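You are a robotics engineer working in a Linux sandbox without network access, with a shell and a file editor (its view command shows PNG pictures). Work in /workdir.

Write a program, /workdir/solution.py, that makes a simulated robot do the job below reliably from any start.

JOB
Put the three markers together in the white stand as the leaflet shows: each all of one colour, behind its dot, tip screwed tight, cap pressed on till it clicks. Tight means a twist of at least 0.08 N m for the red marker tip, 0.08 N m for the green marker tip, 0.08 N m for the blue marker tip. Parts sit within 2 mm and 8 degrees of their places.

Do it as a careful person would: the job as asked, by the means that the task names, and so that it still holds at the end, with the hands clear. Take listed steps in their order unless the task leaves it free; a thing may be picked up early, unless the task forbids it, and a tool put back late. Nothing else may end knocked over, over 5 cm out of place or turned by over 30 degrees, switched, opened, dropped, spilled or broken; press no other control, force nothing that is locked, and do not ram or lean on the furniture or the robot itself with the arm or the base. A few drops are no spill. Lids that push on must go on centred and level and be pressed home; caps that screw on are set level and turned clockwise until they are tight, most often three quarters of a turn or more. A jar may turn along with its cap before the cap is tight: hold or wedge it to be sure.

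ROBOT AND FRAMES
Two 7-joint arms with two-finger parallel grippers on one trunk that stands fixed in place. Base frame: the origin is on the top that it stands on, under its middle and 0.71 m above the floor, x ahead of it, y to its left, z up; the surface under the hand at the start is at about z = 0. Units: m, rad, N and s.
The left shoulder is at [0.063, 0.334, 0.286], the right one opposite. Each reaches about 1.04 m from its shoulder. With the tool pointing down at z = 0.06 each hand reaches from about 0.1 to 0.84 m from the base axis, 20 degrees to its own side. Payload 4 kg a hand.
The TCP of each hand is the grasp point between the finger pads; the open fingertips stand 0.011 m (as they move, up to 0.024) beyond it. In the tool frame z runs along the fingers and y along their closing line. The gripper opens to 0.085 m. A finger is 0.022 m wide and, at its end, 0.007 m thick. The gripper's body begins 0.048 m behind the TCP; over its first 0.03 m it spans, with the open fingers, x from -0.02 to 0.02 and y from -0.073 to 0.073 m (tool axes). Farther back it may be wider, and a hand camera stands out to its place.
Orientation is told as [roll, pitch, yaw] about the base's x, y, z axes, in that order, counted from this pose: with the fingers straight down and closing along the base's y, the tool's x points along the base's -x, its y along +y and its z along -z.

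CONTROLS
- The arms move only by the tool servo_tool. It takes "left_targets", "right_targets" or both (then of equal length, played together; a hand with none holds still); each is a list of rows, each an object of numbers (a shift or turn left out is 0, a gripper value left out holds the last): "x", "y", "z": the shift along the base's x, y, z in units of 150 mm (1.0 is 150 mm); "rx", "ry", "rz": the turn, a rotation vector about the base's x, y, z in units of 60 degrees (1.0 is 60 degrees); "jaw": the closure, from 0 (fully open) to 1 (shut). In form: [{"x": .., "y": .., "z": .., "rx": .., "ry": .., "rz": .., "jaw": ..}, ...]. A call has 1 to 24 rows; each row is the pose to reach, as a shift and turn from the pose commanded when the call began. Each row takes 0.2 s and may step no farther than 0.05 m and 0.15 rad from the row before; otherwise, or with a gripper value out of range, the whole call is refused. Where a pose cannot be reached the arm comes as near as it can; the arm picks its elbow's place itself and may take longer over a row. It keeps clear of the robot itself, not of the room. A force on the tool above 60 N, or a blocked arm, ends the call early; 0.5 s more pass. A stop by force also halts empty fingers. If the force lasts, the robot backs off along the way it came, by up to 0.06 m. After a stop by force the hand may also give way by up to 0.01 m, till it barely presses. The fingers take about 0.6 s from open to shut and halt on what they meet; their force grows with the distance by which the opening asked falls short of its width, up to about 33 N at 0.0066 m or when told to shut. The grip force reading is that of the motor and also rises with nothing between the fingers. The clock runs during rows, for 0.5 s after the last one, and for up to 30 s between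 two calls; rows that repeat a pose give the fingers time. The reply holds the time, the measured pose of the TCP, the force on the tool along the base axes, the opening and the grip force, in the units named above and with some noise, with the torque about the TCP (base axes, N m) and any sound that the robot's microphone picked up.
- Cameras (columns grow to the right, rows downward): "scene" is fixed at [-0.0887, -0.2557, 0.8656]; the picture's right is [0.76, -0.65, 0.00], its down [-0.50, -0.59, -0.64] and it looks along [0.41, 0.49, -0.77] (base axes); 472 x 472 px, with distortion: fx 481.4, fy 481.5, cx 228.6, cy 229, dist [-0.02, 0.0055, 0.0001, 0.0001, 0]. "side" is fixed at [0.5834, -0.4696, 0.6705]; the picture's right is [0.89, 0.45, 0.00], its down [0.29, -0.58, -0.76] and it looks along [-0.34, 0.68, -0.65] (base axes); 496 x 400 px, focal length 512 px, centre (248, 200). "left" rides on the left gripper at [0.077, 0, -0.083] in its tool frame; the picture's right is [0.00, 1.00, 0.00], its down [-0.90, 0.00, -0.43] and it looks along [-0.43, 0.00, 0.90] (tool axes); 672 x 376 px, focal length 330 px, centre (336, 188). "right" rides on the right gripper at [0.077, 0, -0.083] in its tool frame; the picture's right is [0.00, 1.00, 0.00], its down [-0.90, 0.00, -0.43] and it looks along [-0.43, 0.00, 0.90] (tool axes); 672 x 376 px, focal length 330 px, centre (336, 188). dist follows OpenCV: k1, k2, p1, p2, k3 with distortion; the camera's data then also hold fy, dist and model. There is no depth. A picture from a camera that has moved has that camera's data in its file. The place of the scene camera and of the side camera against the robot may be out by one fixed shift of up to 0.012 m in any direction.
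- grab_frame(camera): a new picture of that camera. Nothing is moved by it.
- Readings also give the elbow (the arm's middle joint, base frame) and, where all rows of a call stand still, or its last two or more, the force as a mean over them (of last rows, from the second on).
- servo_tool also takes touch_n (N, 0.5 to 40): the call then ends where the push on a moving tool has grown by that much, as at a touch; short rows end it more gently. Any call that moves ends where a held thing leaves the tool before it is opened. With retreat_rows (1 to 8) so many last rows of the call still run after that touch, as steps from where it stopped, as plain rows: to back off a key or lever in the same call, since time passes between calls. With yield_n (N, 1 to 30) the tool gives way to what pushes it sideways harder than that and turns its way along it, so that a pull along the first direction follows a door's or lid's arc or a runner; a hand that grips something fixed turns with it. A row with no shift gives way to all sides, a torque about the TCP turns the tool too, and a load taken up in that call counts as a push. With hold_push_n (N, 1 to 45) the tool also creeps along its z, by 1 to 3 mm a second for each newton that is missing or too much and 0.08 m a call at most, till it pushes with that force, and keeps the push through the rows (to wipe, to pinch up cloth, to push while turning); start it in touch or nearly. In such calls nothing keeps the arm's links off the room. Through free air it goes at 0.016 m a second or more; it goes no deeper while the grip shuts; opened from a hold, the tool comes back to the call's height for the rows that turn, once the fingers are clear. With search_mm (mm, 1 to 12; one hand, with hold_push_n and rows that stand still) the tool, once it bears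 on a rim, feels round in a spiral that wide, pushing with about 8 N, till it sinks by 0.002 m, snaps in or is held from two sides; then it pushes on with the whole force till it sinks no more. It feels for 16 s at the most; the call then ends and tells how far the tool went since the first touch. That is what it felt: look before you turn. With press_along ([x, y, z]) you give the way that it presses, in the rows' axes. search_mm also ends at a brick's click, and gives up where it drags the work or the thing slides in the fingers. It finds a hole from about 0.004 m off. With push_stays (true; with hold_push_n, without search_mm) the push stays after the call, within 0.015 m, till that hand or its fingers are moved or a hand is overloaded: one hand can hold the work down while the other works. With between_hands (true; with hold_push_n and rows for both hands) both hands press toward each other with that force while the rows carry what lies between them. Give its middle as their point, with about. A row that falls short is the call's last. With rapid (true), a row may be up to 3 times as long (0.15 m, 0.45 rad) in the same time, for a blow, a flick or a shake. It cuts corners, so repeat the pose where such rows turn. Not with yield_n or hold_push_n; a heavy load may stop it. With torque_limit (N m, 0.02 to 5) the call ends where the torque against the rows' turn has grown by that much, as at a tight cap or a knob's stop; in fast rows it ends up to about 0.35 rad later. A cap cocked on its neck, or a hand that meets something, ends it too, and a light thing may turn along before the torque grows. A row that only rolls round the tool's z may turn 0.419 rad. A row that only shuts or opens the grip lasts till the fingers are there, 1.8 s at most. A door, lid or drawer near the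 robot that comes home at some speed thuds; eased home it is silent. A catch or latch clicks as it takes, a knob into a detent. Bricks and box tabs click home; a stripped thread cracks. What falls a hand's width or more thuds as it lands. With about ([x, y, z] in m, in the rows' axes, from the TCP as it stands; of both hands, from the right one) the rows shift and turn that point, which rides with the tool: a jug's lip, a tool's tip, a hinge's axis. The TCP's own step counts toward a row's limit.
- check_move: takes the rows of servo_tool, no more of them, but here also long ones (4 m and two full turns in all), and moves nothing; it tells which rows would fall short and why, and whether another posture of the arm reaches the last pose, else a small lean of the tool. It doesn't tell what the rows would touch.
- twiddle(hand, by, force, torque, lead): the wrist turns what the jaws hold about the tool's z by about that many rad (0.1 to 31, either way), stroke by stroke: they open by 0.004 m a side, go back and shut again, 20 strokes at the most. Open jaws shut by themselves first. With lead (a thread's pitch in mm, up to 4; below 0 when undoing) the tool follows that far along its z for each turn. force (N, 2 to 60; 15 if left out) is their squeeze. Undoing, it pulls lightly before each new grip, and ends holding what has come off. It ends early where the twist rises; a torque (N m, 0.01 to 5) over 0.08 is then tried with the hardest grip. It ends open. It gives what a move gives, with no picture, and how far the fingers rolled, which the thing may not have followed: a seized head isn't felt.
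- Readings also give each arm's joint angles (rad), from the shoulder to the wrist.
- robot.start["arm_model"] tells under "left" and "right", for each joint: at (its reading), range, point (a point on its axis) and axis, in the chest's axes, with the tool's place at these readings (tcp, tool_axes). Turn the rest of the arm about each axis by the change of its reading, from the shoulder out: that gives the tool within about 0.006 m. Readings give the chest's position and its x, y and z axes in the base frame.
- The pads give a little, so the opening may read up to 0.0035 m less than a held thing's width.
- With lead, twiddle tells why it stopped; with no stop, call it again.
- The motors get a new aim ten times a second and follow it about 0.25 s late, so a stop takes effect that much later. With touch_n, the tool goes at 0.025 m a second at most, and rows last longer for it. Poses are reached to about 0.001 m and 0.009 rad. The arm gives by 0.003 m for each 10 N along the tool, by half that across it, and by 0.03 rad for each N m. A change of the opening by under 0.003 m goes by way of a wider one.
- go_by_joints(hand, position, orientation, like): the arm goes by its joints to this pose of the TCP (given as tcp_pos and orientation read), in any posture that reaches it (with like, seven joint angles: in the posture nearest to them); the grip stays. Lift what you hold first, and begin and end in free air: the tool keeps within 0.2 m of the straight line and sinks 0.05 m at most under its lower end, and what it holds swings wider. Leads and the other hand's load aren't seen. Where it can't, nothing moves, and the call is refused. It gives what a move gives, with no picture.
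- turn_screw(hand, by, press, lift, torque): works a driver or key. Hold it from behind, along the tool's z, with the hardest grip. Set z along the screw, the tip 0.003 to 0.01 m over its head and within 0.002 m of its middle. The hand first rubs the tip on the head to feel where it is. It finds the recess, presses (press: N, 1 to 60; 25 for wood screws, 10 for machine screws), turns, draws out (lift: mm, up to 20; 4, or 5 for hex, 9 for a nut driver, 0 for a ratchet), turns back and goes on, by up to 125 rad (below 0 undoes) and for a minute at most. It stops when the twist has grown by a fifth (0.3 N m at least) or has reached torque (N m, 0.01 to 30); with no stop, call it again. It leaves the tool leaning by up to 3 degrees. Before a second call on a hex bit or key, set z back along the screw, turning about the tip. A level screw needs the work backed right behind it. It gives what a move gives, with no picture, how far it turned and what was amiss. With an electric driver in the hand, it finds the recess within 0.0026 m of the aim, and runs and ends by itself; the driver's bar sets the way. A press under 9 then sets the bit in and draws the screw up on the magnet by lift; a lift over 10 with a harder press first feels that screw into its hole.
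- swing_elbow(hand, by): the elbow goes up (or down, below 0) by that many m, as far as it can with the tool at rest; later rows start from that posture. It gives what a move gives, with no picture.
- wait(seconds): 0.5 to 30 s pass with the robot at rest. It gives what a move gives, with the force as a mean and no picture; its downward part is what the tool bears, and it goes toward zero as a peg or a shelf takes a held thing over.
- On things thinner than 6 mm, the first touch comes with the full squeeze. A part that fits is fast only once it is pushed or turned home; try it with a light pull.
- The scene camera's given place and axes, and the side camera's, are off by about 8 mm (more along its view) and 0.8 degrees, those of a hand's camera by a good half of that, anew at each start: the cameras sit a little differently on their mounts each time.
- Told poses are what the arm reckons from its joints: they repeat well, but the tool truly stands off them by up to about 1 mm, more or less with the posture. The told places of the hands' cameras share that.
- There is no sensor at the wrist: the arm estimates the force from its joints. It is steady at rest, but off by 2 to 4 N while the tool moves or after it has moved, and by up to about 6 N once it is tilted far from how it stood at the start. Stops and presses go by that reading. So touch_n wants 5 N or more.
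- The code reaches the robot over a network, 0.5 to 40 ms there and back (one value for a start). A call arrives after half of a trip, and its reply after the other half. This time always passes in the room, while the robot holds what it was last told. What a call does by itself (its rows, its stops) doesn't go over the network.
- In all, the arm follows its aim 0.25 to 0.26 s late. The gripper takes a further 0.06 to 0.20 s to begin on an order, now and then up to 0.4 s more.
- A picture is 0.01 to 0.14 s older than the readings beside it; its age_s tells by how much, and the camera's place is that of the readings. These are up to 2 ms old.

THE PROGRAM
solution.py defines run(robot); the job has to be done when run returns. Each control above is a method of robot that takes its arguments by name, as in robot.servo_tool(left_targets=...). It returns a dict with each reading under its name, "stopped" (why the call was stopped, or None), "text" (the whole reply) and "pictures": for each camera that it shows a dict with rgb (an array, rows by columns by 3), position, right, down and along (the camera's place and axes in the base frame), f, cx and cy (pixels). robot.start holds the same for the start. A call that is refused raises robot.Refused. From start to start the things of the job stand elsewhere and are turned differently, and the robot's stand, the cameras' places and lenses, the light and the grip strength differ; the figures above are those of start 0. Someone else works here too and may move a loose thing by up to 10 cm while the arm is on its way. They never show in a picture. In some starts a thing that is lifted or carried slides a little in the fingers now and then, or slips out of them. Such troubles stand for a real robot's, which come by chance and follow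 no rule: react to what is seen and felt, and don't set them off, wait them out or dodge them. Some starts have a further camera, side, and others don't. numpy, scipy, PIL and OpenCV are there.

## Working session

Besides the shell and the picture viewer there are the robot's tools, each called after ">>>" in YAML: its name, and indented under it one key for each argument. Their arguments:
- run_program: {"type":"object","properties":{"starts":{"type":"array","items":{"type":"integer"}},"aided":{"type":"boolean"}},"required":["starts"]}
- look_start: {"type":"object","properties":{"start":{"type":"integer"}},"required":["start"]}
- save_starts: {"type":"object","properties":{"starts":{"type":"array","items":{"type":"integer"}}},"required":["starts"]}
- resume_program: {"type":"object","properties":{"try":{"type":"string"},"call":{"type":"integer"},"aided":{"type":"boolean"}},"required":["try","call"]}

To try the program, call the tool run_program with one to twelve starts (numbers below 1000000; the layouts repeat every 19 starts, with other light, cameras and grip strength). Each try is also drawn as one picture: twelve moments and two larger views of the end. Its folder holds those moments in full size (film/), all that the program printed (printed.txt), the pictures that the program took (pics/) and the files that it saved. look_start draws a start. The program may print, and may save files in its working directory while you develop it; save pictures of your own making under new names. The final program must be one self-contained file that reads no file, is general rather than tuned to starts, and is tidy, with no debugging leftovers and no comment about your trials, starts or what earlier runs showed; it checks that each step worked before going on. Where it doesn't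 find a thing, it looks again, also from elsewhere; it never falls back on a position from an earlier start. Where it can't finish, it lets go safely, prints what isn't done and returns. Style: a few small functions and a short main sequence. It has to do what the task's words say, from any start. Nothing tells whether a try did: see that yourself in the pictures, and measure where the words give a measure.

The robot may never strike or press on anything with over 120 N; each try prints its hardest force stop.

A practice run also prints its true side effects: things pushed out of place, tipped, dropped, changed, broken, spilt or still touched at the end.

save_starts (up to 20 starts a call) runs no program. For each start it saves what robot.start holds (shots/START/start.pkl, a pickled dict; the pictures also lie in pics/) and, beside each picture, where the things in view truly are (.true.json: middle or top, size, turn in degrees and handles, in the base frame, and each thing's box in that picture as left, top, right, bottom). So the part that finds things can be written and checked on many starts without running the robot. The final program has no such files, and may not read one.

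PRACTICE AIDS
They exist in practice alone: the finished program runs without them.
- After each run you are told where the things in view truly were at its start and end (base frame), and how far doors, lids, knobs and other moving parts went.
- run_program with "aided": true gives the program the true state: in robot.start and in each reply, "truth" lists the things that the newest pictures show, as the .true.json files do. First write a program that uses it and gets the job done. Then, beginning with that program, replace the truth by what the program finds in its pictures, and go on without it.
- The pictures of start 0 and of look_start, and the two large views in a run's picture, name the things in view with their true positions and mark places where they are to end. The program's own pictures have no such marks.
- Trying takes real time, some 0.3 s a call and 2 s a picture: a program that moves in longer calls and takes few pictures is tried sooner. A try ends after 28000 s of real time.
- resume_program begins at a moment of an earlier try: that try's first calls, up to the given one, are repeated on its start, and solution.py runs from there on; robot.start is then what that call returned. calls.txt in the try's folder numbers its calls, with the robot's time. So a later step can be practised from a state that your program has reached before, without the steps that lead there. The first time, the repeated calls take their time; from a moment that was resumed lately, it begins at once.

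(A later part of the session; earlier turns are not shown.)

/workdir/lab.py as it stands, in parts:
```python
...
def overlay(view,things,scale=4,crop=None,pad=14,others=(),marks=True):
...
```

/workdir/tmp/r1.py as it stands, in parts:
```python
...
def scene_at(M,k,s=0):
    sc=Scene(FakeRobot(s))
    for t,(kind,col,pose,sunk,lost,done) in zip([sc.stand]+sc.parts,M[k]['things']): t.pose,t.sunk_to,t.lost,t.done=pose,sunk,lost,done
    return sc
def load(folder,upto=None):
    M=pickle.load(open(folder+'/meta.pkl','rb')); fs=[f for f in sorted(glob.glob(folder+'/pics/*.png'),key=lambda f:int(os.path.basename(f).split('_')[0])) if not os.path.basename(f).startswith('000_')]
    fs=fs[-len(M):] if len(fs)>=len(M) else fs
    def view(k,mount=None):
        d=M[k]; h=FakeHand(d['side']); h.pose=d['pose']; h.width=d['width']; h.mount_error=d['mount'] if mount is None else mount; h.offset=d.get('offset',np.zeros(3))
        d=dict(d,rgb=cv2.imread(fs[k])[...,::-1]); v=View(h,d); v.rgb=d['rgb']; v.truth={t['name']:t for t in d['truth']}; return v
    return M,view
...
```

>>> run_program:
  starts: [210,212,214,217,218,221,222,226,209,211,213,215]

```text
start 210: the program ran to its end; ended at 731 s after 378 calls; force stops 0; side effects: none; picture: runs/015_start210/film.png
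truly, at the start (base frame, m): marker stand middle [0.293, -0.012, 0.029], turned -93.0 degrees; red marker barrel middle [0.464, 0.228, 0.013], turned -105.0 degrees; red ink cartridge middle [0.373, 0.015, 0.049], turned -93.0 degrees; green marker barrel middle [0.516, 0.099, 0.049], turned 159.0 degrees; green ink cartridge middle [0.44, 0.011, 0.049], turned -93.0 degrees; blue marker barrel middle [0.294, 0.162, 0.049], turned -54.0 degrees; blue ink cartridge middle [0.369, -0.049, 0.049], turned -93.0 degrees; red marker tip middle [0.365, -0.113, 0.038], turned -93.0 degrees; red marker cap middle [0.221, 0.024, 0.035], turned -93.0 degrees; green marker tip middle [0.217, -0.04, 0.038], turned -93.0 degrees; green marker cap middle [0.376, 0.079, 0.035], turned -93.0 degrees; blue marker tip middle [0.237, 0.107, 0.04], turned -179.0 degrees; blue marker cap middle [0.213, -0.104, 0.035], turned -93.0 degrees; phone stand middle [0.452, -0.223, 0.037], turned -114.0 degrees; olive gel pen cap middle [0.45, 0.164, 0.004], turned 81.0 degrees; marker leaflet middle [0.665, 0.186, 0.133], turned -84.0 degrees
truly, at the end (base frame, m): marker stand middle [0.293, -0.012, 0.029], turned -93.0 degrees; red marker barrel middle [0.303, 0.045, 0.073], turned -93.0 degrees; red ink cartridge middle [0.303, 0.046, 0.088], turned -78.0 degrees; green marker barrel middle [0.299, -0.013, 0.073], turned -92.0 degrees; green ink cartridge middle [0.299, -0.013, 0.088], turned -72.0 degrees; blue marker barrel middle [0.295, -0.07, 0.073], turned -93.0 degrees; blue ink cartridge middle [0.295, -0.07, 0.088], turned -98.0 degrees; red marker tip middle [0.303, 0.045, 0.136], turned -155.0 degrees; red marker cap middle [0.303, 0.045, 0.149], turned -61.0 degrees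; green marker tip middle [0.299, -0.013, 0.136], turned 126.0 degrees; green marker cap middle [0.299, -0.013, 0.149], turned 146.0 degrees; blue marker tip middle [0.295, -0.07, 0.136], turned 29.0 degrees; blue marker cap middle [0.295, -0.07, 0.149], turned -78.0 degrees; pen holder middle [0.477, 0.575, 0.051], turned -84.0 degrees; thick black marker middle [0.332, 0.503, 0.008], turned -97.0 degrees; grey rollerball pen middle [0.334, 0.565, 0.005], turned -92.0 degrees
All three markers are put together.
time 731.5 views 62 tries [2, 1, 1, 1, 1, 1, 1, 1, 1, 1, 1, 1]

start 212: the program ran to its end; ended at 783 s after 418 calls; force stops 0; side effects: none; picture: runs/015_start212/film.png
truly, at the start (base frame, m): marker stand middle [0.299, 0.01, 0.029], turned -90.0 degrees; red marker barrel middle [0.204, -0.107, 0.029], turned -165.0 degrees; red ink cartridge middle [0.377, 0.042, 0.049], turned -90.0 degrees; green marker barrel middle [0.502, 0.148, 0.049], turned -173.0 degrees; green ink cartridge middle [0.445, 0.042, 0.049], turned -90.0 degrees; blue marker barrel middle [0.221, 0.164, 0.049], turned 59.0 degrees; blue ink cartridge middle [0.377, -0.022, 0.049], turned -90.0 degrees; red marker tip middle [0.377, -0.086, 0.038], turned -90.0 degrees; red marker cap middle [0.218, 0.043, 0.036], turned -90.0 degrees; green marker tip middle [0.225, -0.022, 0.038], turned -90.0 degrees; green marker cap middle [0.377, 0.106, 0.035], turned -90.0 degrees; blue marker tip middle [0.225, 0.106, 0.038], turned -90.0 degrees; blue marker cap middle [0.235, -0.062, 0.029], turned -15.0 degrees; olive gel pen cap middle [0.45, 0.164, 0.004], turned 81.0 degrees; frosted gel pen cap middle [0.369, 0.187, 0.004], turned -102.0 degrees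; thick marker cap middle [0.342, 0.212, 0.007], turned -125.0 degrees
truly, at the end (base frame, m): marker stand middle [0.299, 0.01, 0.029], turned -90.0 degrees; red marker barrel middle [0.305, 0.067, 0.073], turned -91.0 degrees; red ink cartridge middle [0.305, 0.067, 0.088], turned -78.0 degrees; green marker barrel middle [0.305, 0.01, 0.073], turned -91.0 degrees; green ink cartridge middle [0.305, 0.009, 0.088], turned -93.0 degrees; blue marker barrel middle [0.305, -0.048, 0.073], turned -91.0 degrees; blue ink cartridge middle [0.305, -0.049, 0.088], turned -83.0 degrees; red marker tip middle [0.305, 0.067, 0.136], turned -155.0 degrees; red marker cap middle [0.305, 0.067, 0.149], turned -48.0 degrees; green marker tip middle [0.305, 0.01, 0.136], turned 58.0 degrees; green marker cap middle [0.305, 0.01, 0.149], turned -121.0 degrees; blue marker tip middle [0.305, -0.048, 0.136], turned 91.0 degrees; blue marker cap middle [0.305, -0.048, 0.149], turned -136.0 degrees; pen holder middle [0.477, 0.575, 0.051], turned -84.0 degrees; thick black marker middle [0.332, 0.503, 0.008], turned -97.0 degrees; wooden pen tray middle [0.285, -0.55, 0.012], turned 0.0 degrees
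All three markers are put together.
time 782.6 views 67 tries [2, 1, 2, 1, 1, 1, 1, 1, 1, 1, 1, 3]

start 214: the program ran to its end; ended at 813 s after 434 calls; force stops 0; side effects: none; picture: runs/015_start214/film.png
truly, at the start (base frame, m): marker stand middle [0.287, -0.09, 0.029], turned -94.0 degrees; red marker barrel middle [0.326, -0.236, 0.049], turned 99.0 degrees; red ink cartridge middle [0.377, -0.058, 0.049], turned -90.0 degrees; green marker barrel middle [0.529, -0.053, 0.013], turned 66.0 degrees; green ink cartridge middle [0.445, -0.058, 0.049], turned -90.0 degrees; blue marker barrel middle [0.508, 0.031, 0.013], turned -135.0 degrees; blue ink cartridge middle [0.377, -0.122, 0.049], turned -90.0 degrees; red marker tip middle [0.377, -0.186, 0.038], turned -90.0 degrees; red marker cap middle [0.225, -0.058, 0.035], turned -90.0 degrees; green marker tip middle [0.225, -0.122, 0.038], turned -90.0 degrees; green marker cap middle [0.377, 0.006, 0.035], turned -90.0 degrees; blue marker tip middle [0.225, 0.006, 0.038], turned -90.0 degrees; blue marker cap middle [0.225, -0.186, 0.035], turned -90.0 degrees; phone stand middle [0.452, -0.323, 0.037], turned -114.0 degrees; wiping cloth middle [0.525, -0.67, 0.001], its own corners [[0.426, -0.562, 0.001], [0.415, -0.755, 0.003], [0.611, -0.769, 0.004], [0.623, -0.575, 0.003]], 100% lying open; scribble pad middle [0.275, -0.385, 0.005], turned -94.0 degrees
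truly, at the end (base frame, m): marker stand middle [0.287, -0.09, 0.029], turned -94.0 degrees; red marker barrel middle [0.297, -0.032, 0.073], turned -94.0 degrees; red ink cartridge middle [0.296, -0.033, 0.088], turned -90.0 degrees; green marker barrel middle [0.293, -0.09, 0.073], turned -95.0 degrees; green ink cartridge middle [0.293, -0.091, 0.088], turned -106.0 degrees; blue marker barrel middle [0.289, -0.148, 0.073], turned -92.0 degrees; blue ink cartridge middle [0.289, -0.148, 0.088], turned -104.0 degrees; red marker tip middle [0.297, -0.032, 0.136], turned 101.0 degrees; red marker cap middle [0.297, -0.032, 0.149], turned -57.0 degrees; green marker tip middle [0.293, -0.09, 0.136], turned 128.0 degrees; green marker cap middle [0.293, -0.09, 0.149], turned -126.0 degrees; blue marker tip middle [0.289, -0.148, 0.136], turned 20.0 degrees; blue marker cap middle [0.289, -0.148, 0.149], turned -34.0 degrees; pen holder middle [0.477, 0.475, 0.051], turned -84.0 degrees; grey rollerball pen middle [0.334, 0.465, 0.005], turned -92.0 degrees; olive gel pen middle [0.333, 0.429, 0.004], turned -94.0 degrees
truly, parts that move: right table drawer slides from 0 (shut) to 280 (open) mm: 0 at the start, 0 to 0 on the way, 0 at the end
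All three markers are put together.
time 813.3 views 68 tries [1, 3, 3, 1, 1, 1, 1, 1, 1, 1, 1, 1]

start 217: the program ran to its end; ended at 753 s after 394 calls; force stops 0; side effects: none; picture: runs/015_start217/film.png
truly, at the start (base frame, m): marker stand middle [0.299, 0.11, 0.029], turned -90.0 degrees; red marker barrel middle [0.298, -0.071, 0.049], turned -149.0 degrees; red ink cartridge middle [0.377, 0.142, 0.049], turned -90.0 degrees; green marker barrel middle [0.505, 0.006, 0.049], turned 143.0 degrees; green ink cartridge middle [0.445, 0.142, 0.049], turned -90.0 degrees; blue marker barrel middle [0.512, 0.095, 0.049], turned -94.0 degrees; blue ink cartridge middle [0.377, 0.078, 0.049], turned -90.0 degrees; red marker tip middle [0.377, 0.014, 0.038], turned -90.0 degrees; red marker cap middle [0.214, 0.155, 0.037], turned -144.0 degrees; green marker tip middle [0.225, 0.078, 0.038], turned -90.0 degrees; green marker cap middle [0.361, 0.213, 0.029], turned -102.0 degrees; blue marker tip middle [0.216, 0.206, 0.04], turned -121.0 degrees; blue marker cap middle [0.225, 0.014, 0.035], turned -90.0 degrees; phone stand middle [0.452, -0.123, 0.037], turned -114.0 degrees; marker leaflet middle [0.658, 0.249, 0.133], turned -90.0 degrees; marker work board middle [0.335, 0.11, 0.008], turned -90.0 degrees
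truly, at the end (base frame, m): marker stand middle [0.299, 0.11, 0.029], turned -90.0 degrees; red marker barrel middle [0.305, 0.168, 0.073], turned -88.0 degrees; red ink cartridge middle [0.305, 0.168, 0.088], turned -91.0 degrees; green marker barrel middle [0.305, 0.11, 0.073], turned -90.0 degrees; green ink cartridge middle [0.306, 0.109, 0.088], turned -110.0 degrees; blue marker barrel middle [0.305, 0.052, 0.073], turned -90.0 degrees; blue ink cartridge middle [0.305, 0.051, 0.088], turned -108.0 degrees; red marker tip middle [0.305, 0.168, 0.136], turned 122.0 degrees; red marker cap middle [0.305, 0.168, 0.149], turned -159.0 degrees; green marker tip middle [0.305, 0.11, 0.136], turned 73.0 degrees; green marker cap middle [0.305, 0.11, 0.149], turned 57.0 degrees; blue marker tip middle [0.305, 0.052, 0.136], turned 53.0 degrees; blue marker cap middle [0.305, 0.052, 0.149], turned -109.0 degrees; black sign pen middle [0.357, 0.539, 0.005], turned -99.0 degrees; grey twin-tip pen middle [0.337, 0.556, 0.004], turned -100.0 degrees; peach gel pen middle [0.346, 0.565, 0.005], turned -99.0 degrees
All three markers are put together.
time 753.3 views 62 tries [1, 1, 1, 1, 1, 1, 1, 1, 1, 1, 2, 1]

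start 218: the program ran to its end; ended at 739 s after 387 calls; force stops 0; side effects: none; picture: runs/015_start218/film.png
truly, at the start (base frame, m): marker stand middle [0.3, -0.038, 0.029], turned 91.0 degrees; red marker barrel middle [0.518, 0.064, 0.049], turned 107.0 degrees; red ink cartridge middle [0.379, 0.011, 0.049], turned -90.0 degrees; green marker barrel middle [0.333, 0.168, 0.049], turned 159.0 degrees; green ink cartridge middle [0.447, 0.012, 0.049], turned -90.0 degrees; blue marker barrel middle [0.446, 0.232, 0.013], turned -2.0 degrees; blue ink cartridge middle [0.38, -0.053, 0.049], turned -90.0 degrees; red marker tip middle [0.38, -0.117, 0.038], turned -90.0 degrees; red marker cap middle [0.227, 0.011, 0.035], turned -90.0 degrees; green marker tip middle [0.21, -0.067, 0.04], turned -178.0 degrees; green marker cap middle [0.379, 0.075, 0.035], turned -90.0 degrees; blue marker tip middle [0.227, 0.075, 0.038], turned -90.0 degrees; blue marker cap middle [0.228, -0.117, 0.035], turned -90.0 degrees; olive gel pen cap middle [0.45, 0.164, 0.004], turned 81.0 degrees; frosted gel pen cap middle [0.369, 0.187, 0.004], turned -102.0 degrees; thick marker cap middle [0.342, 0.212, 0.007], turned -125.0 degrees
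truly, at the end (base frame, m): marker stand middle [0.3, -0.038, 0.029], turned 91.0 degrees; red marker barrel middle [0.294, -0.097, 0.073], turned 91.0 degrees; red ink cartridge middle [0.295, -0.097, 0.088], turned -102.0 degrees; green marker barrel middle [0.294, -0.038, 0.073], turned 91.0 degrees; green ink cartridge middle [0.294, -0.038, 0.088], turned -104.0 degrees; blue marker barrel middle [0.293, 0.02, 0.073], turned 91.0 degrees; blue ink cartridge middle [0.293, 0.02, 0.088], turned -103.0 degrees; red marker tip middle [0.294, -0.097, 0.136], turned 79.0 degrees; red marker cap middle [0.294, -0.097, 0.149], turned -178.0 degrees; green marker tip middle [0.294, -0.038, 0.136], turned -77.0 degrees; green marker cap middle [0.294, -0.038, 0.149], turned -90.0 degrees; blue marker tip middle [0.293, 0.02, 0.136], turned 33.0 degrees; blue marker cap middle [0.293, 0.02, 0.149], turned -27.0 degrees; pen holder middle [0.477, 0.575, 0.051], turned -84.0 degrees; thick black marker middle [0.332, 0.503, 0.008], turned -97.0 degrees; grey rollerball pen middle [0.334, 0.565, 0.005], turned -92.0 degrees
truly, parts that move: right table drawer slides from 0 (shut) to 280 (open) mm: 0 at the start, 0 to 0 on the way, 0 at the end
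All three markers are put together.
time 738.5 views 63 tries [1, 1, 2, 1, 1, 1, 1, 1, 1, 1, 1, 1]

start 221: the program ran to its end; ended at 748 s after 381 calls; force stops 0; side effects: none; picture: runs/015_start221/film.png
truly, at the start (base frame, m): marker stand middle [0.249, 0.11, 0.029], turned -90.0 degrees; red marker barrel middle [0.459, -0.026, 0.049], turned -67.0 degrees; red ink cartridge middle [0.327, 0.142, 0.049], turned -90.0 degrees; green marker barrel middle [0.401, 0.294, 0.049], turned -112.0 degrees; green ink cartridge middle [0.395, 0.142, 0.049], turned -90.0 degrees; blue marker barrel middle [0.336, 0.348, 0.013], turned -94.0 degrees; blue ink cartridge middle [0.327, 0.078, 0.049], turned -90.0 degrees; red marker tip middle [0.319, -0.001, 0.04], turned -129.0 degrees; red marker cap middle [0.17, 0.123, 0.037], turned 137.0 degrees; green marker tip middle [0.175, 0.078, 0.038], turned -90.0 degrees; green marker cap middle [0.316, 0.199, 0.037], turned 5.0 degrees; blue marker tip middle [0.175, 0.206, 0.038], turned -90.0 degrees; blue marker cap middle [0.175, 0.014, 0.035], turned -90.0 degrees; phone stand middle [0.402, -0.123, 0.037], turned -114.0 degrees; marker work board middle [0.285, 0.11, 0.008], turned -90.0 degrees; long grey twin marker cap middle [0.313, 0.427, 0.012], turned -88.0 degrees
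truly, at the end (base frame, m): marker stand middle [0.249, 0.11, 0.029], turned -90.0 degrees; red marker barrel middle [0.255, 0.167, 0.073], turned -91.0 degrees; red ink cartridge middle [0.255, 0.167, 0.088], turned -80.0 degrees; green marker barrel middle [0.255, 0.11, 0.073], turned -90.0 degrees; green ink cartridge middle [0.255, 0.11, 0.088], turned -110.0 degrees; blue marker barrel middle [0.255, 0.051, 0.073], turned -90.0 degrees; blue ink cartridge middle [0.254, 0.051, 0.088], turned -107.0 degrees; red marker tip middle [0.255, 0.167, 0.136], turned 89.0 degrees; red marker cap middle [0.255, 0.167, 0.149], turned 135.0 degrees; green marker tip middle [0.255, 0.11, 0.136], turned 102.0 degrees; green marker cap middle [0.255, 0.11, 0.149], turned -42.0 degrees; blue marker tip middle [0.255, 0.051, 0.136], turned 104.0 degrees; blue marker cap middle [0.255, 0.051, 0.149], turned -30.0 degrees; black sign pen middle [0.307, 0.539, 0.005], turned -99.0 degrees; black double marker middle [0.317, 0.572, 0.005], turned -99.0 degrees; pen holder middle [0.427, 0.675, 0.051], turned -84.0 degrees
All three markers are put together.
time 748.0 views 62 tries [1, 1, 2, 1, 1, 1, 1, 1, 1, 1, 1, 1]

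start 222: the program ran to its end; ended at 793 s after 416 calls; force stops 0; side effects: none; picture: runs/015_start222/film.png
truly, at the start (base frame, m): marker stand middle [0.313, -0.076, 0.029], turned -90.0 degrees; red marker barrel middle [0.187, -0.22, 0.013], turned 130.0 degrees; red ink cartridge middle [0.391, -0.044, 0.049], turned -90.0 degrees; green marker barrel middle [0.395, -0.235, 0.049], turned 67.0 degrees; green ink cartridge middle [0.459, -0.044, 0.049], turned -90.0 degrees; blue marker barrel middle [0.217, 0.098, 0.049], turned 172.0 degrees; blue ink cartridge middle [0.391, -0.108, 0.049], turned -90.0 degrees; red marker tip middle [0.391, -0.172, 0.038], turned -90.0 degrees; red marker cap middle [0.225, -0.032, 0.037], turned -128.0 degrees; green marker tip middle [0.225, -0.088, 0.04], turned 72.0 degrees; green marker cap middle [0.391, 0.02, 0.035], turned -90.0 degrees; blue marker tip middle [0.239, 0.02, 0.038], turned -90.0 degrees; blue marker cap middle [0.239, -0.172, 0.035], turned -90.0 degrees; marker leaflet middle [0.66, 0.128, 0.133], turned -82.0 degrees; olive gel pen cap middle [0.45, 0.064, 0.004], turned 81.0 degrees; frosted gel pen cap middle [0.369, 0.087, 0.004], turned -102.0 degrees
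truly, at the end (base frame, m): marker stand middle [0.313, -0.076, 0.029], turned -90.0 degrees; red marker barrel middle [0.319, -0.018, 0.073], turned -90.0 degrees; red ink cartridge middle [0.319, -0.018, 0.088], turned -72.0 degrees; green marker barrel middle [0.319, -0.076, 0.073], turned -92.0 degrees; green ink cartridge middle [0.32, -0.076, 0.088], turned -76.0 degrees; blue marker barrel middle [0.319, -0.134, 0.073], turned -89.0 degrees; blue ink cartridge middle [0.319, -0.134, 0.088], turned -84.0 degrees; red marker tip middle [0.319, -0.018, 0.136], turned -154.0 degrees; red marker cap middle [0.319, -0.018, 0.149], turned -116.0 degrees; green marker tip middle [0.319, -0.076, 0.136], turned -101.0 degrees; green marker cap middle [0.319, -0.076, 0.149], turned -105.0 degrees; blue marker tip middle [0.319, -0.134, 0.136], turned 110.0 degrees; blue marker cap middle [0.319, -0.134, 0.149], turned -73.0 degrees; pen holder middle [0.477, 0.475, 0.051], turned -84.0 degrees; grey rollerball pen middle [0.334, 0.465, 0.005], turned -92.0 degrees; olive gel pen middle [0.333, 0.429, 0.004], turned -94.0 degrees
truly, parts that move: right table drawer slides from 0 (shut) to 280 (open) mm: 0 at the start, 0 to 0 on the way, 0 at the end
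All three markers are put together.
time 793.4 views 65 tries [3, 1, 1, 1, 1, 1, 1, 1, 1, 1, 1, 1]

start 226: the program ran to its end; ended at 727 s after 376 calls; force stops 0; side effects: none; picture: runs/015_start226/film.png
truly, at the start (base frame, m): marker stand middle [0.249, 0.06, 0.029], turned -90.0 degrees; red marker barrel middle [0.198, -0.062, 0.029], turned 168.0 degrees; red ink cartridge middle [0.327, 0.092, 0.049], turned -90.0 degrees; green marker barrel middle [0.319, -0.125, 0.049], turned -59.0 degrees; green ink cartridge middle [0.395, 0.092, 0.049], turned -90.0 degrees; blue marker barrel middle [0.453, 0.075, 0.049], turned -123.0 degrees; blue ink cartridge middle [0.327, 0.028, 0.049], turned -90.0 degrees; red marker tip middle [0.327, -0.036, 0.038], turned -90.0 degrees; red marker cap middle [0.182, 0.107, 0.037], turned -2.0 degrees; green marker tip middle [0.175, 0.028, 0.038], turned -90.0 degrees; green marker cap middle [0.327, 0.156, 0.035], turned -90.0 degrees; blue marker tip middle [0.175, 0.156, 0.038], turned -90.0 degrees; blue marker cap middle [0.171, -0.022, 0.037], turned -104.0 degrees; marker leaflet middle [0.603, 0.182, 0.133], turned -92.0 degrees; phone stand middle [0.402, -0.173, 0.037], turned -114.0 degrees; olive gel pen cap middle [0.4, 0.214, 0.004], turned 81.0 degrees
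truly, at the end (base frame, m): marker stand middle [0.249, 0.06, 0.029], turned -90.0 degrees; red marker barrel middle [0.256, 0.118, 0.073], turned -90.0 degrees; red ink cartridge middle [0.256, 0.117, 0.088], turned -75.0 degrees; green marker barrel middle [0.255, 0.06, 0.073], turned -90.0 degrees; green ink cartridge middle [0.255, 0.06, 0.088], turned -75.0 degrees; blue marker barrel middle [0.255, 0.002, 0.073], turned -90.0 degrees; blue ink cartridge middle [0.256, 0.003, 0.088], turned -73.0 degrees; red marker tip middle [0.256, 0.118, 0.136], turned -145.0 degrees; red marker cap middle [0.256, 0.118, 0.149], turned -30.0 degrees; green marker tip middle [0.255, 0.06, 0.136], turned 82.0 degrees; green marker cap middle [0.255, 0.06, 0.149], turned -107.0 degrees; blue marker tip middle [0.255, 0.002, 0.136], turned 96.0 degrees; blue marker cap middle [0.255, 0.002, 0.149], turned -99.0 degrees; pen holder middle [0.427, 0.626, 0.051], turned -83.0 degrees; black brush pen middle [0.323, 0.534, 0.005], turned -98.0 degrees; black double marker middle [0.317, 0.522, 0.005], turned -99.0 degrees
truly, parts that move: right table drawer slides from 0 (shut) to 280 (open) mm: 0 at the start, 0 to 0 on the way, 0 at the end
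All three markers are put together.
time 727.2 views 62 tries [2, 1, 1, 1, 1, 1, 1, 1, 1, 1, 1, 1]

start 209: the program ran to its end; ended at 682 s after 355 calls; force stops 0; side effects: none; picture: runs/015_start209/film.png
truly, at the start (base frame, m): marker stand middle [0.299, 0.06, 0.029], turned -90.0 degrees; red marker barrel middle [0.503, 0.067, 0.049], turned 114.0 degrees; red ink cartridge middle [0.377, 0.092, 0.049], turned -90.0 degrees; green marker barrel middle [0.204, 0.234, 0.049], turned -57.0 degrees; green ink cartridge middle [0.445, 0.092, 0.049], turned -90.0 degrees; blue marker barrel middle [0.497, -0.086, 0.049], turned 155.0 degrees; blue ink cartridge middle [0.377, 0.028, 0.049], turned -90.0 degrees; red marker tip middle [0.366, -0.016, 0.04], turned 75.0 degrees; red marker cap middle [0.236, 0.082, 0.037], turned 61.0 degrees; green marker tip middle [0.225, 0.028, 0.038], turned -90.0 degrees; green marker cap middle [0.377, 0.156, 0.035], turned -90.0 degrees; blue marker tip middle [0.236, 0.153, 0.04], turned 46.0 degrees; blue marker cap middle [0.225, -0.036, 0.035], turned -90.0 degrees; phone stand middle [0.452, -0.173, 0.037], turned -114.0 degrees; long grey twin marker cap middle [0.363, 0.377, 0.012], turned -88.0 degrees; blue gel pen cap middle [0.35, 0.365, 0.009], turned -89.0 degrees
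truly, at the end (base frame, m): marker stand middle [0.299, 0.06, 0.029], turned -90.0 degrees; red marker barrel middle [0.305, 0.117, 0.073], turned -90.0 degrees; red ink cartridge middle [0.305, 0.118, 0.088], turned -78.0 degrees; green marker barrel middle [0.305, 0.06, 0.073], turned -91.0 degrees; green ink cartridge middle [0.305, 0.06, 0.088], turned -80.0 degrees; blue marker barrel middle [0.304, 0.002, 0.073], turned -91.0 degrees; blue ink cartridge middle [0.304, 0.002, 0.088], turned -88.0 degrees; red marker tip middle [0.305, 0.117, 0.136], turned -22.0 degrees; red marker cap middle [0.305, 0.117, 0.149], turned -15.0 degrees; green marker tip middle [0.305, 0.06, 0.136], turned 103.0 degrees; green marker cap middle [0.305, 0.06, 0.149], turned -133.0 degrees; blue marker tip middle [0.304, 0.002, 0.136], turned -146.0 degrees; blue marker cap middle [0.304, 0.002, 0.149], turned -119.0 degrees; thick black marker middle [0.332, 0.553, 0.008], turned -97.0 degrees; peach gel pen middle [0.346, 0.515, 0.005], turned -99.0 degrees; black double marker middle [0.367, 0.522, 0.005], turned -99.0 degrees
All three markers are put together.
time 681.8 views 60 tries [1, 1, 1, 1, 1, 1, 1, 1, 1, 1, 1, 1]

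start 211: the program ran to its end; ended at 738 s after 381 calls; force stops 0; side effects: none; picture: runs/015_start211/film.png
truly, at the start (base frame, m): marker stand middle [0.299, 0.01, 0.029], turned -90.0 degrees; red marker barrel middle [0.336, -0.149, 0.049], turned -177.0 degrees; red ink cartridge middle [0.377, 0.042, 0.049], turned -90.0 degrees; green marker barrel middle [0.515, 0.16, 0.049], turned 32.0 degrees; green ink cartridge middle [0.445, 0.042, 0.049], turned -90.0 degrees; blue marker barrel middle [0.446, -0.086, 0.059], turned 91.0 degrees; blue ink cartridge middle [0.377, -0.022, 0.049], turned -90.0 degrees; red marker tip middle [0.364, -0.104, 0.04], turned -100.0 degrees; red marker cap middle [0.225, 0.042, 0.035], turned -90.0 degrees; green marker tip middle [0.225, -0.022, 0.038], turned -90.0 degrees; green marker cap middle [0.377, 0.106, 0.035], turned -90.0 degrees; blue marker tip middle [0.225, 0.106, 0.038], turned -90.0 degrees; blue marker cap middle [0.225, -0.086, 0.035], turned -90.0 degrees; phone stand middle [0.452, -0.223, 0.037], turned -114.0 degrees; olive gel pen cap middle [0.45, 0.164, 0.004], turned 81.0 degrees; frosted gel pen cap middle [0.369, 0.187, 0.004], turned -102.0 degrees
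truly, at the end (base frame, m): marker stand middle [0.299, 0.01, 0.029], turned -90.0 degrees; red marker barrel middle [0.305, 0.068, 0.073], turned -91.0 degrees; red ink cartridge middle [0.305, 0.068, 0.088], turned -108.0 degrees; green marker barrel middle [0.305, 0.01, 0.073], turned -91.0 degrees; green ink cartridge middle [0.305, 0.01, 0.088], turned -113.0 degrees; blue marker barrel middle [0.304, -0.048, 0.073], turned -91.0 degrees; blue ink cartridge middle [0.304, -0.048, 0.088], turned -108.0 degrees; red marker tip middle [0.305, 0.068, 0.136], turned 131.0 degrees; red marker cap middle [0.305, 0.068, 0.149], turned -105.0 degrees; green marker tip middle [0.305, 0.01, 0.136], turned 83.0 degrees; green marker cap middle [0.305, 0.01, 0.149], turned -140.0 degrees; blue marker tip middle [0.304, -0.048, 0.136], turned 92.0 degrees; blue marker cap middle [0.304, -0.048, 0.149], turned 177.0 degrees; pen holder middle [0.477, 0.575, 0.051], turned -84.0 degrees; thick black marker middle [0.332, 0.503, 0.008], turned -97.0 degrees; grey rollerball pen middle [0.334, 0.565, 0.005], turned -92.0 degrees
truly, parts that move: right table drawer slides from 0 (shut) to 280 (open) mm: 0 at the start, 0 to 0 on the way, 0 at the end
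the fingers met something at the red tip
All three markers are put together.
time 737.8 views 64 tries [1, 1, 1, 1, 1, 1, 3, 1, 1, 1, 1, 1]

start 213: the program ran to its end; ended at 730 s after 362 calls; force stops 0; side effects: none; picture: runs/015_start213/film.png
truly, at the start (base frame, m): marker stand middle [0.299, 0.11, 0.029], turned -90.0 degrees; red marker barrel middle [0.515, 0.092, 0.049], turned 92.0 degrees; red ink cartridge middle [0.377, 0.142, 0.049], turned -90.0 degrees; green marker barrel middle [0.227, -0.045, 0.049], turned 61.0 degrees; green ink cartridge middle [0.445, 0.142, 0.049], turned -90.0 degrees; blue marker barrel middle [0.348, -0.043, 0.049], turned -4.0 degrees; blue ink cartridge middle [0.377, 0.078, 0.049], turned -90.0 degrees; red marker tip middle [0.396, 0.026, 0.04], turned -88.0 degrees; red marker cap middle [0.225, 0.142, 0.035], turned -90.0 degrees; green marker tip middle [0.222, 0.097, 0.04], turned -115.0 degrees; green marker cap middle [0.391, 0.221, 0.037], turned 134.0 degrees; blue marker tip middle [0.225, 0.206, 0.038], turned -90.0 degrees; blue marker cap middle [0.225, 0.014, 0.035], turned -90.0 degrees; phone stand middle [0.452, -0.123, 0.037], turned -114.0 degrees; long grey twin marker cap middle [0.363, 0.427, 0.012], turned -88.0 degrees; marker leaflet middle [0.683, 0.27, 0.133], turned -92.0 degrees
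truly, at the end (base frame, m): marker stand middle [0.299, 0.11, 0.029], turned -90.0 degrees; red marker barrel middle [0.305, 0.168, 0.073], turned -91.0 degrees; red ink cartridge middle [0.305, 0.168, 0.088], turned -78.0 degrees; green marker barrel middle [0.305, 0.109, 0.073], turned -89.0 degrees; green ink cartridge middle [0.305, 0.11, 0.088], turned -121.0 degrees; blue marker barrel middle [0.305, 0.052, 0.073], turned -91.0 degrees; blue ink cartridge middle [0.304, 0.052, 0.088], turned -71.0 degrees; red marker tip middle [0.305, 0.168, 0.136], turned 92.0 degrees; red marker cap middle [0.305, 0.168, 0.149], turned -120.0 degrees; green marker tip middle [0.305, 0.109, 0.136], turned 80.0 degrees; green marker cap middle [0.305, 0.109, 0.149], turned 120.0 degrees; blue marker tip middle [0.305, 0.052, 0.136], turned 99.0 degrees; blue marker cap middle [0.305, 0.052, 0.149], turned -79.0 degrees; black sign pen middle [0.357, 0.539, 0.005], turned -99.0 degrees; grey twin-tip pen middle [0.337, 0.556, 0.004], turned -100.0 degrees; peach gel pen middle [0.346, 0.565, 0.005], turned -99.0 degrees
truly, parts that move: right table drawer slides from 0 (shut) to 280 (open) mm: 0 at the start, 0 to 0 on the way, 0 at the end
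All three markers are put together.
time 729.7 views 60 tries [1, 1, 1, 1, 1, 1, 1, 1, 1, 1, 1, 1]

start 215: the program ran to its end; ended at 705 s after 373 calls; force stops 0; side effects: none; picture: runs/015_start215/film.png
truly, at the start (base frame, m): marker stand middle [0.293, 0.002, 0.029], turned -91.0 degrees; red marker barrel middle [0.502, 0.109, 0.049], turned -65.0 degrees; red ink cartridge middle [0.371, 0.032, 0.049], turned -91.0 degrees; green marker barrel middle [0.279, 0.182, 0.049], turned 79.0 degrees; green ink cartridge middle [0.439, 0.03, 0.049], turned -91.0 degrees; blue marker barrel middle [0.328, 0.161, 0.049], turned 23.0 degrees; blue ink cartridge middle [0.37, -0.032, 0.049], turned -91.0 degrees; red marker tip middle [0.369, -0.096, 0.038], turned -91.0 degrees; red marker cap middle [0.21, 0.025, 0.037], turned 114.0 degrees; green marker tip middle [0.218, -0.029, 0.038], turned -91.0 degrees; green marker cap middle [0.373, 0.096, 0.035], turned -91.0 degrees; blue marker tip middle [0.221, 0.099, 0.038], turned -91.0 degrees; blue marker cap middle [0.225, -0.108, 0.037], turned -167.0 degrees; olive gel pen cap middle [0.45, 0.164, 0.004], turned 81.0 degrees; frosted gel pen cap middle [0.369, 0.187, 0.004], turned -102.0 degrees; thick marker cap middle [0.342, 0.212, 0.007], turned -125.0 degrees
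truly, at the end (base frame, m): marker stand middle [0.293, 0.002, 0.029], turned -91.0 degrees; red marker barrel middle [0.3, 0.059, 0.073], turned -93.0 degrees; red ink cartridge middle [0.3, 0.059, 0.088], turned -113.0 degrees; green marker barrel middle [0.299, 0.002, 0.073], turned -92.0 degrees; green ink cartridge middle [0.299, 0.002, 0.088], turned -111.0 degrees; blue marker barrel middle [0.298, -0.057, 0.073], turned -92.0 degrees; blue ink cartridge middle [0.298, -0.057, 0.088], turned -101.0 degrees; red marker tip middle [0.3, 0.059, 0.136], turned -9.0 degrees; red marker cap middle [0.3, 0.059, 0.149], turned 77.0 degrees; green marker tip middle [0.299, 0.002, 0.136], turned 72.0 degrees; green marker cap middle [0.299, 0.002, 0.149], turned -134.0 degrees; blue marker tip middle [0.298, -0.057, 0.136], turned 72.0 degrees; blue marker cap middle [0.298, -0.057, 0.149], turned 179.0 degrees; pen holder middle [0.477, 0.575, 0.051], turned -84.0 degrees; thick black marker middle [0.332, 0.503, 0.008], turned -97.0 degrees; grey rollerball pen middle [0.334, 0.565, 0.005], turned -92.0 degrees
All three markers are put together.
time 705.2 views 61 tries [1, 1, 1, 1, 1, 1, 1, 1, 1, 1, 1, 1]
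```

```bash
cd /workdir && grep -n -B14 -A24 "met something" runs/015_start211/log.txt | cut -c1-230; cat runs/015_start211/printed.txt; ls runs/015_start211
```

```text
225-  seen_at_seat (0.0s) True blue cartridge: at [305.4 -47.9  88. ] tilt 0.0 yaw -0 lk 0.00/0.0 off [0. 0. 0.]
226-  notice_changes (0.0s) []
227-  inspect (0.2s) done: 6
228-      . check left ['every row is in reach']
229-  best_plan (0.2s) red tip try 0 cost 0.9 left final=True pick[ 0.3644 -0.1039  0.0436] roll 57 lean 1 gz 0.029 put[0.3055 0.0681 0.1405] roll 92 lean 0 goaltilt 0
230-      . mv l 284.4 [0.3357, -0.0495, 0.269] [0, 0, 105] F [0.9, 0.2, 1.0] w 0.0352 j 0.4 0.6 -0.9 1.4 0.4 1.4 -0.0 ez 0.64  
231-      . mv l 287.6 [0.3643, -0.1038, 0.2692] [1, 1, 2] F [1.6, 0.3, 0.0] w 0.0355 j 0.4 0.9 -1.3 1.2 0.8 1.6 1.6 ez 0.56  
232-      . mv l 288.9 [0.3637, -0.1042, 0.1222] [1, 1, 2] F [2.6, -1.6, 0.7] w 0.0355 j 0.4 1.0 -1.2 1.4 0.9 1.3 1.5 ez 0.51  
233-      . view 44
234-  approach (0.1s) True red tip: at [ 364.6 -103.7   39.5] tilt 0.0 yaw 3 lk 0.88
235-      . mv l 290.7 [0.364, -0.1043, 0.0853] [0, 0, 2] F [1.1, -0.9, 1.2] w 0.0352 j 0.4 1.1 -1.1 1.5 1.0 1.2 1.4 ez 0.49  
236-      . mv l 291.4 [0.3653, -0.1033, 0.0844] [0, 0, 3] F [1.2, -1.5, 1.3] w 0.0355 j 0.4 1.1 -1.1 1.5 1.0 1.2 1.4 ez 0.5  
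237-      . mv l 292.2 [0.3641, -0.1037, 0.0845] [0, 0, 3] F [1.7, -1.4, 1.4] w 0.0352 j 0.4 1.1 -1.1 1.5 1.0 1.2 1.4 ez 0.5  
238-      . mv l 293.8 [0.3644, -0.1037, 0.0735] [0, 0, 3] F [0.0, -1.3, 2.5] w 0.0355 j 0.4 1.1 -1.1 1.5 1.0 1.2 1.4 ez 0.49 {'touch_n': 8} ['stopped in row 6 (left hand): TOUCH']
239:  !! pick_up the fingers met something at the red tip
240-      . mv l 295.6 [0.3644, -0.1037, 0.0736] [0, 0, 3] F [-0.2, -1.2, 2.0] w 0.0355 j 0.4 1.1 -1.1 1.5 1.0 1.2 1.4 ez 0.49  
241-      . mv l 297.5 [0.3649, -0.1036, 0.1981] [0, 0, 3] F [0.0, -0.4, 0.1] w 0.0352 j 0.4 0.9 -1.2 1.3 0.9 1.4 1.5 ez 0.54  
242-  recover (0.0s) ok
243-      . mv l 298.4 [0.3646, -0.1033, 0.2695] [0, 0, 3] F [0.6, -1.1, 0.4] w 0.0355 j 0.4 0.8 -1.2 1.2 0.8 1.6 1.6 ez 0.57  
244-      . mv l 299.7 [0.3649, -0.1043, 0.268] [0, 0, 5] F [1.0, -0.9, 0.8] w 0.0852 j 0.4 0.8 -1.2 1.2 0.8 1.6 1.6 ez 0.57  
245-      . view 45
246-      . mv l 304.3 [0.3646, -0.1039, 0.2689] [0, 0, 125] F [1.5, -0.2, -0.5] w 0.0852 j 0.6 0.7 -0.8 1.2 0.4 1.4 -0.3 ez 0.62  
247-      . view 46
248-      . mv l 308.9 [0.3642, -0.1031, 0.2694] [0, 0, -115] F [1.4, -0.5, 1.1] w 0.0852 j 0.8 0.6 -0.3 1.2 0.2 1.4 -2.2 ez 0.64  
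249-      . view 47
250-  seen_at_seat (0.0s) False red tip: at [ 364.6 -103.7   39.5] tilt 0.0 yaw 3 LOST lk 0.00/1.0 off [  59.1 -171.7  -96.8]
251-  notice_changes (0.0s) ['red tip']
252-  find_again (0.6s) red tip: at [378.3 -84.7  34.8] tilt 4.2 yaw -12
253-      . mv l 311.5 [0.3639, -0.1031, 0.329] [0, 0, -115] F [0.4, -2.9, 0.3] w 0.0852 j 0.8 0.6 -0.3 1.1 0.1 1.5 -2.2 ez 0.64  
254-      . go_by_joints l 315.9 [0.3298, 0.5362, 0.3493] [0, 0, -29] F [3.9, -1.1, 0.8] w 0.0852 j -0.5 0.1 0.1 1.7 -0.0 1.4 -2.0 ez 0.71 {'position': [0.3296, 0.5355, 0.35000000000000003], 'orientation': [0, 0, np.float64(-0.504
255-      . check right ['every row is in reach']
256-  best_plan (0.2s) blue tip try 0 cost 1.8 right final=True pick[0.2253 0.106  0.0419] roll 243 lean 1 gz 0.029 put[ 0.3052 -0.048   0.1405] roll 265 lean 0 goaltilt 0
257-      . mv r 320.2 [0.2251, 0.1058, 0.351] [0, 0, -48] F [-0.2, 0.1, -0.8] w 0.0348 j 0.7 0.5 -0.9 1.2 0.4 1.6 0.8 ez 0.65  
258-      . mv r 322.7 [0.2225, 0.1065, 0.1221] [0, -1, -47] F [0.1, 0.3, -0.7] w 0.0348 j 0.7 0.7 -0.8 1.7 0.6 1.0 0.6 ez 0.6  
259-      . view 48
260-  approach (0.1s) True blue tip: at [225.6 106.1  37.6] tilt 0.0 yaw -3 lk 0.83
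261-      . mv r 324.5 [0.2238, 0.107, 0.0838] [0, 0, -48] F [-0.5, -1.0, 0.5] w 0.0348 j 0.8 0.8 -0.7 1.7 0.7 0.9 0.5 ez 0.59  
262-      . mv r 325.3 [0.2242, 0.106, 0.0839] [0, 0, -48] F [-1.0, 0.1, 0.7] w 0.0348 j 0.8 0.8 -0.7 1.7 0.7 0.9 0.5 ez 0.59  
263-      . mv r 328.0 [0.224, 0.1057, 0.0421] [0, 0, -48] F [-0.2, -0.5, 0.6] w 0.0348 j 0.8 0.9 -0.7 1.8 0.7 0.8 0.5 ez 0.57 {'touch_n': 8} 
the fingers met something at the red tip
All three markers are put together.
time 737.8 views 64 tries [1, 1, 1, 1, 1, 1, 3, 1, 1, 1, 1, 1]
calls.txt
film
film.png
log.txt
maps.pkl
meta.pkl
pics
printed.txt
solution.py
```

```bash
cd /workdir && cat > tmp/v9.py <<'EOF'
exec(open('tmp/r1.py').read().split("if __name__")[0])
M,view=load(sys.argv[1]); ims=[]
for k in map(int,sys.argv[3:]):
    v=view(k); sc=scene_at(M,k); p=next(p for p in sc.parts if str(p)==sys.argv[2])
    ims.append(overlay(v,[p],scale=3,crop=(480,420)))
cv2.imwrite('tmp/a.png',np.hstack(ims))
EOF
./py tmp/v9.py runs/015_start211 "red tip" 44 45 46; grep -A22 "best_plan.*red tip try 2" runs/015_start211/log.txt | cut -c1-200
```

```text
  best_plan (0.1s) red tip try 2 cost 6.9 right final=True pick[ 0.3785 -0.0844  0.039 ] roll 175 lean 4 gz 0.029 put[0.3057 0.0681 0.1405] roll 241 lean 0 goaltilt 0
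      . mv r 536.1 [0.3037, 0.0094, 0.2041] [-1, 0, 172] F [0.9, -0.7, -1.5] w 0.0388 j 1.2 0.4 0.3 1.8 -0.1 1.0 -0.9 ez 0.68  
      . mv r 538.1 [0.3768, -0.0847, 0.203] [1, -4, -147] F [-0.2, 0.3, 0.5] w 0.0352 j 0.8 0.4 0.2 1.8 -0.1 1.1 -0.0 ez 0.68  
      . mv r 539.0 [0.3771, -0.0838, 0.1195] [1, -4, -147] F [0.1, -1.2, -0.4] w 0.0352 j 0.8 0.5 0.2 1.9 -0.1 0.8 0.0 ez 0.65  
      . view 52
  approach (0.0s) True red tip: at [377.5 -85.6  34.9] tilt 0.0 yaw -13 lk 0.80
      . mv r 540.9 [0.3757, -0.0856, 0.0816] [0, 0, -148] F [0.0, -0.5, 0.3] w 0.0352 j 0.8 0.5 0.2 2.0 -0.2 0.6 0.1 ez 0.65  
      . mv r 543.6 [0.3754, -0.0856, 0.0395] [0, 0, -148] F [1.0, -0.4, 1.2] w 0.0352 j 0.8 0.6 0.2 2.0 -0.2 0.5 0.1 ez 0.62 {'touch_n': 8} 
      . mv r 544.7 [0.3754, -0.0856, 0.0398] [0, 0, -148] F [1.1, -0.7, 2.1] w 0.0257 j 0.8 0.6 0.2 2.0 -0.2 0.5 0.1 ez 0.62  
      . mv r 545.9 [0.3751, -0.0857, 0.0697] [0, 0, -148] F [0.1, 0.9, -1.9] w 0.0257 j 0.8 0.6 0.2 2.0 -0.2 0.6 0.1 ez 0.64  
      . mv r 547.2 [0.3752, -0.0863, 0.2317] [0, 0, -148] F [0.3, -0.5, -0.9] w 0.0252 j 0.8 0.3 0.2 1.8 -0.1 1.1 -0.0 ez 0.69  
      . mv r 549.9 [0.3038, 0.0687, 0.232] [0, 0, -60] F [0.9, -1.0, 0.6] w 0.0252 j 0.9 0.4 -0.1 1.5 0.1 1.2 1.0 ez 0.67  
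      . view 53
  see_load (0.0s) True red tip: at [305.2  68.5 227.6] tilt 1.9 yaw 75 lk 0.84/1.0 in tool [ 0.9 -0.4 28.4] axis [-0.03  -0.002 -1.   ]
  see_seat (0.0s) True stand: at [298.9  10.1  29. ] tilt 0.0 yaw -0 lk 0.92/1.0 ; red barrel: at [305.8  67.7  72.7] tilt 0.1 yaw -0 lk 0.87/1.0
      . mv r 552.0 [0.3048, 0.0683, 0.1664] [0, -2, -60] F [-1.1, -1.0, 1.4] w 0.0252 j 1.0 0.5 -0.1 1.6 0.1 1.0 1.0 ez 0.65  
      . mv r 553.9 [0.3041, 0.0683, 0.1426] [0, -2, -60] F [-1.4, -0.4, 4.6] w 0.0252 j 0.9 0.6 -0.1 1.7 0.1 0.9 1.0 ez 0.64 {'touch_n': 8} 
      . mv r 554.9 [0.3043, 0.068, 0.1413] [0, -1, -60] F [-1.3, -0.3, 0.5] w 0.0355 j 0.9 0.6 -0.1 1.7 0.1 0.9 1.0 ez 0.64  
  put (0.1s) red tip released
      . mv r 555.8 [0.3044, 0.0676, 0.1469] [0, 0, -46] F [1.2, -0.6, 0.5] w 0.0355 j 0.9 0.6 -0.2 1.7 0.1 0.9 1.2 ez 0.65  
      . twiddle r 628.0 [0.3046, 0.0676, 0.1435] [0, 0, -177] F [-0.5, -0.9, -0.4] w 0.0396 j 1.2 0.6 0.3 1.7 -0.2 0.9 -0.8 ez 0.64 {'by': 25, 'force': 15, 'lead': 2, 'torque': 0.16} ['fingers rolled:
      . twiddle r 639.7 [0.305, 0.0677, 0.1441] [0, 0, 174] F [0.2, -1.3, 0.1] w 0.0384 j 1.2 0.6 0.3 1.7 -0.2 0.9 -0.9 ez 0.64 {'by': 25, 'force': 15, 'lead': 2, 'torque': 0.16} ['fingers rolled: 0.0
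  tighten (0.1s) ok
```

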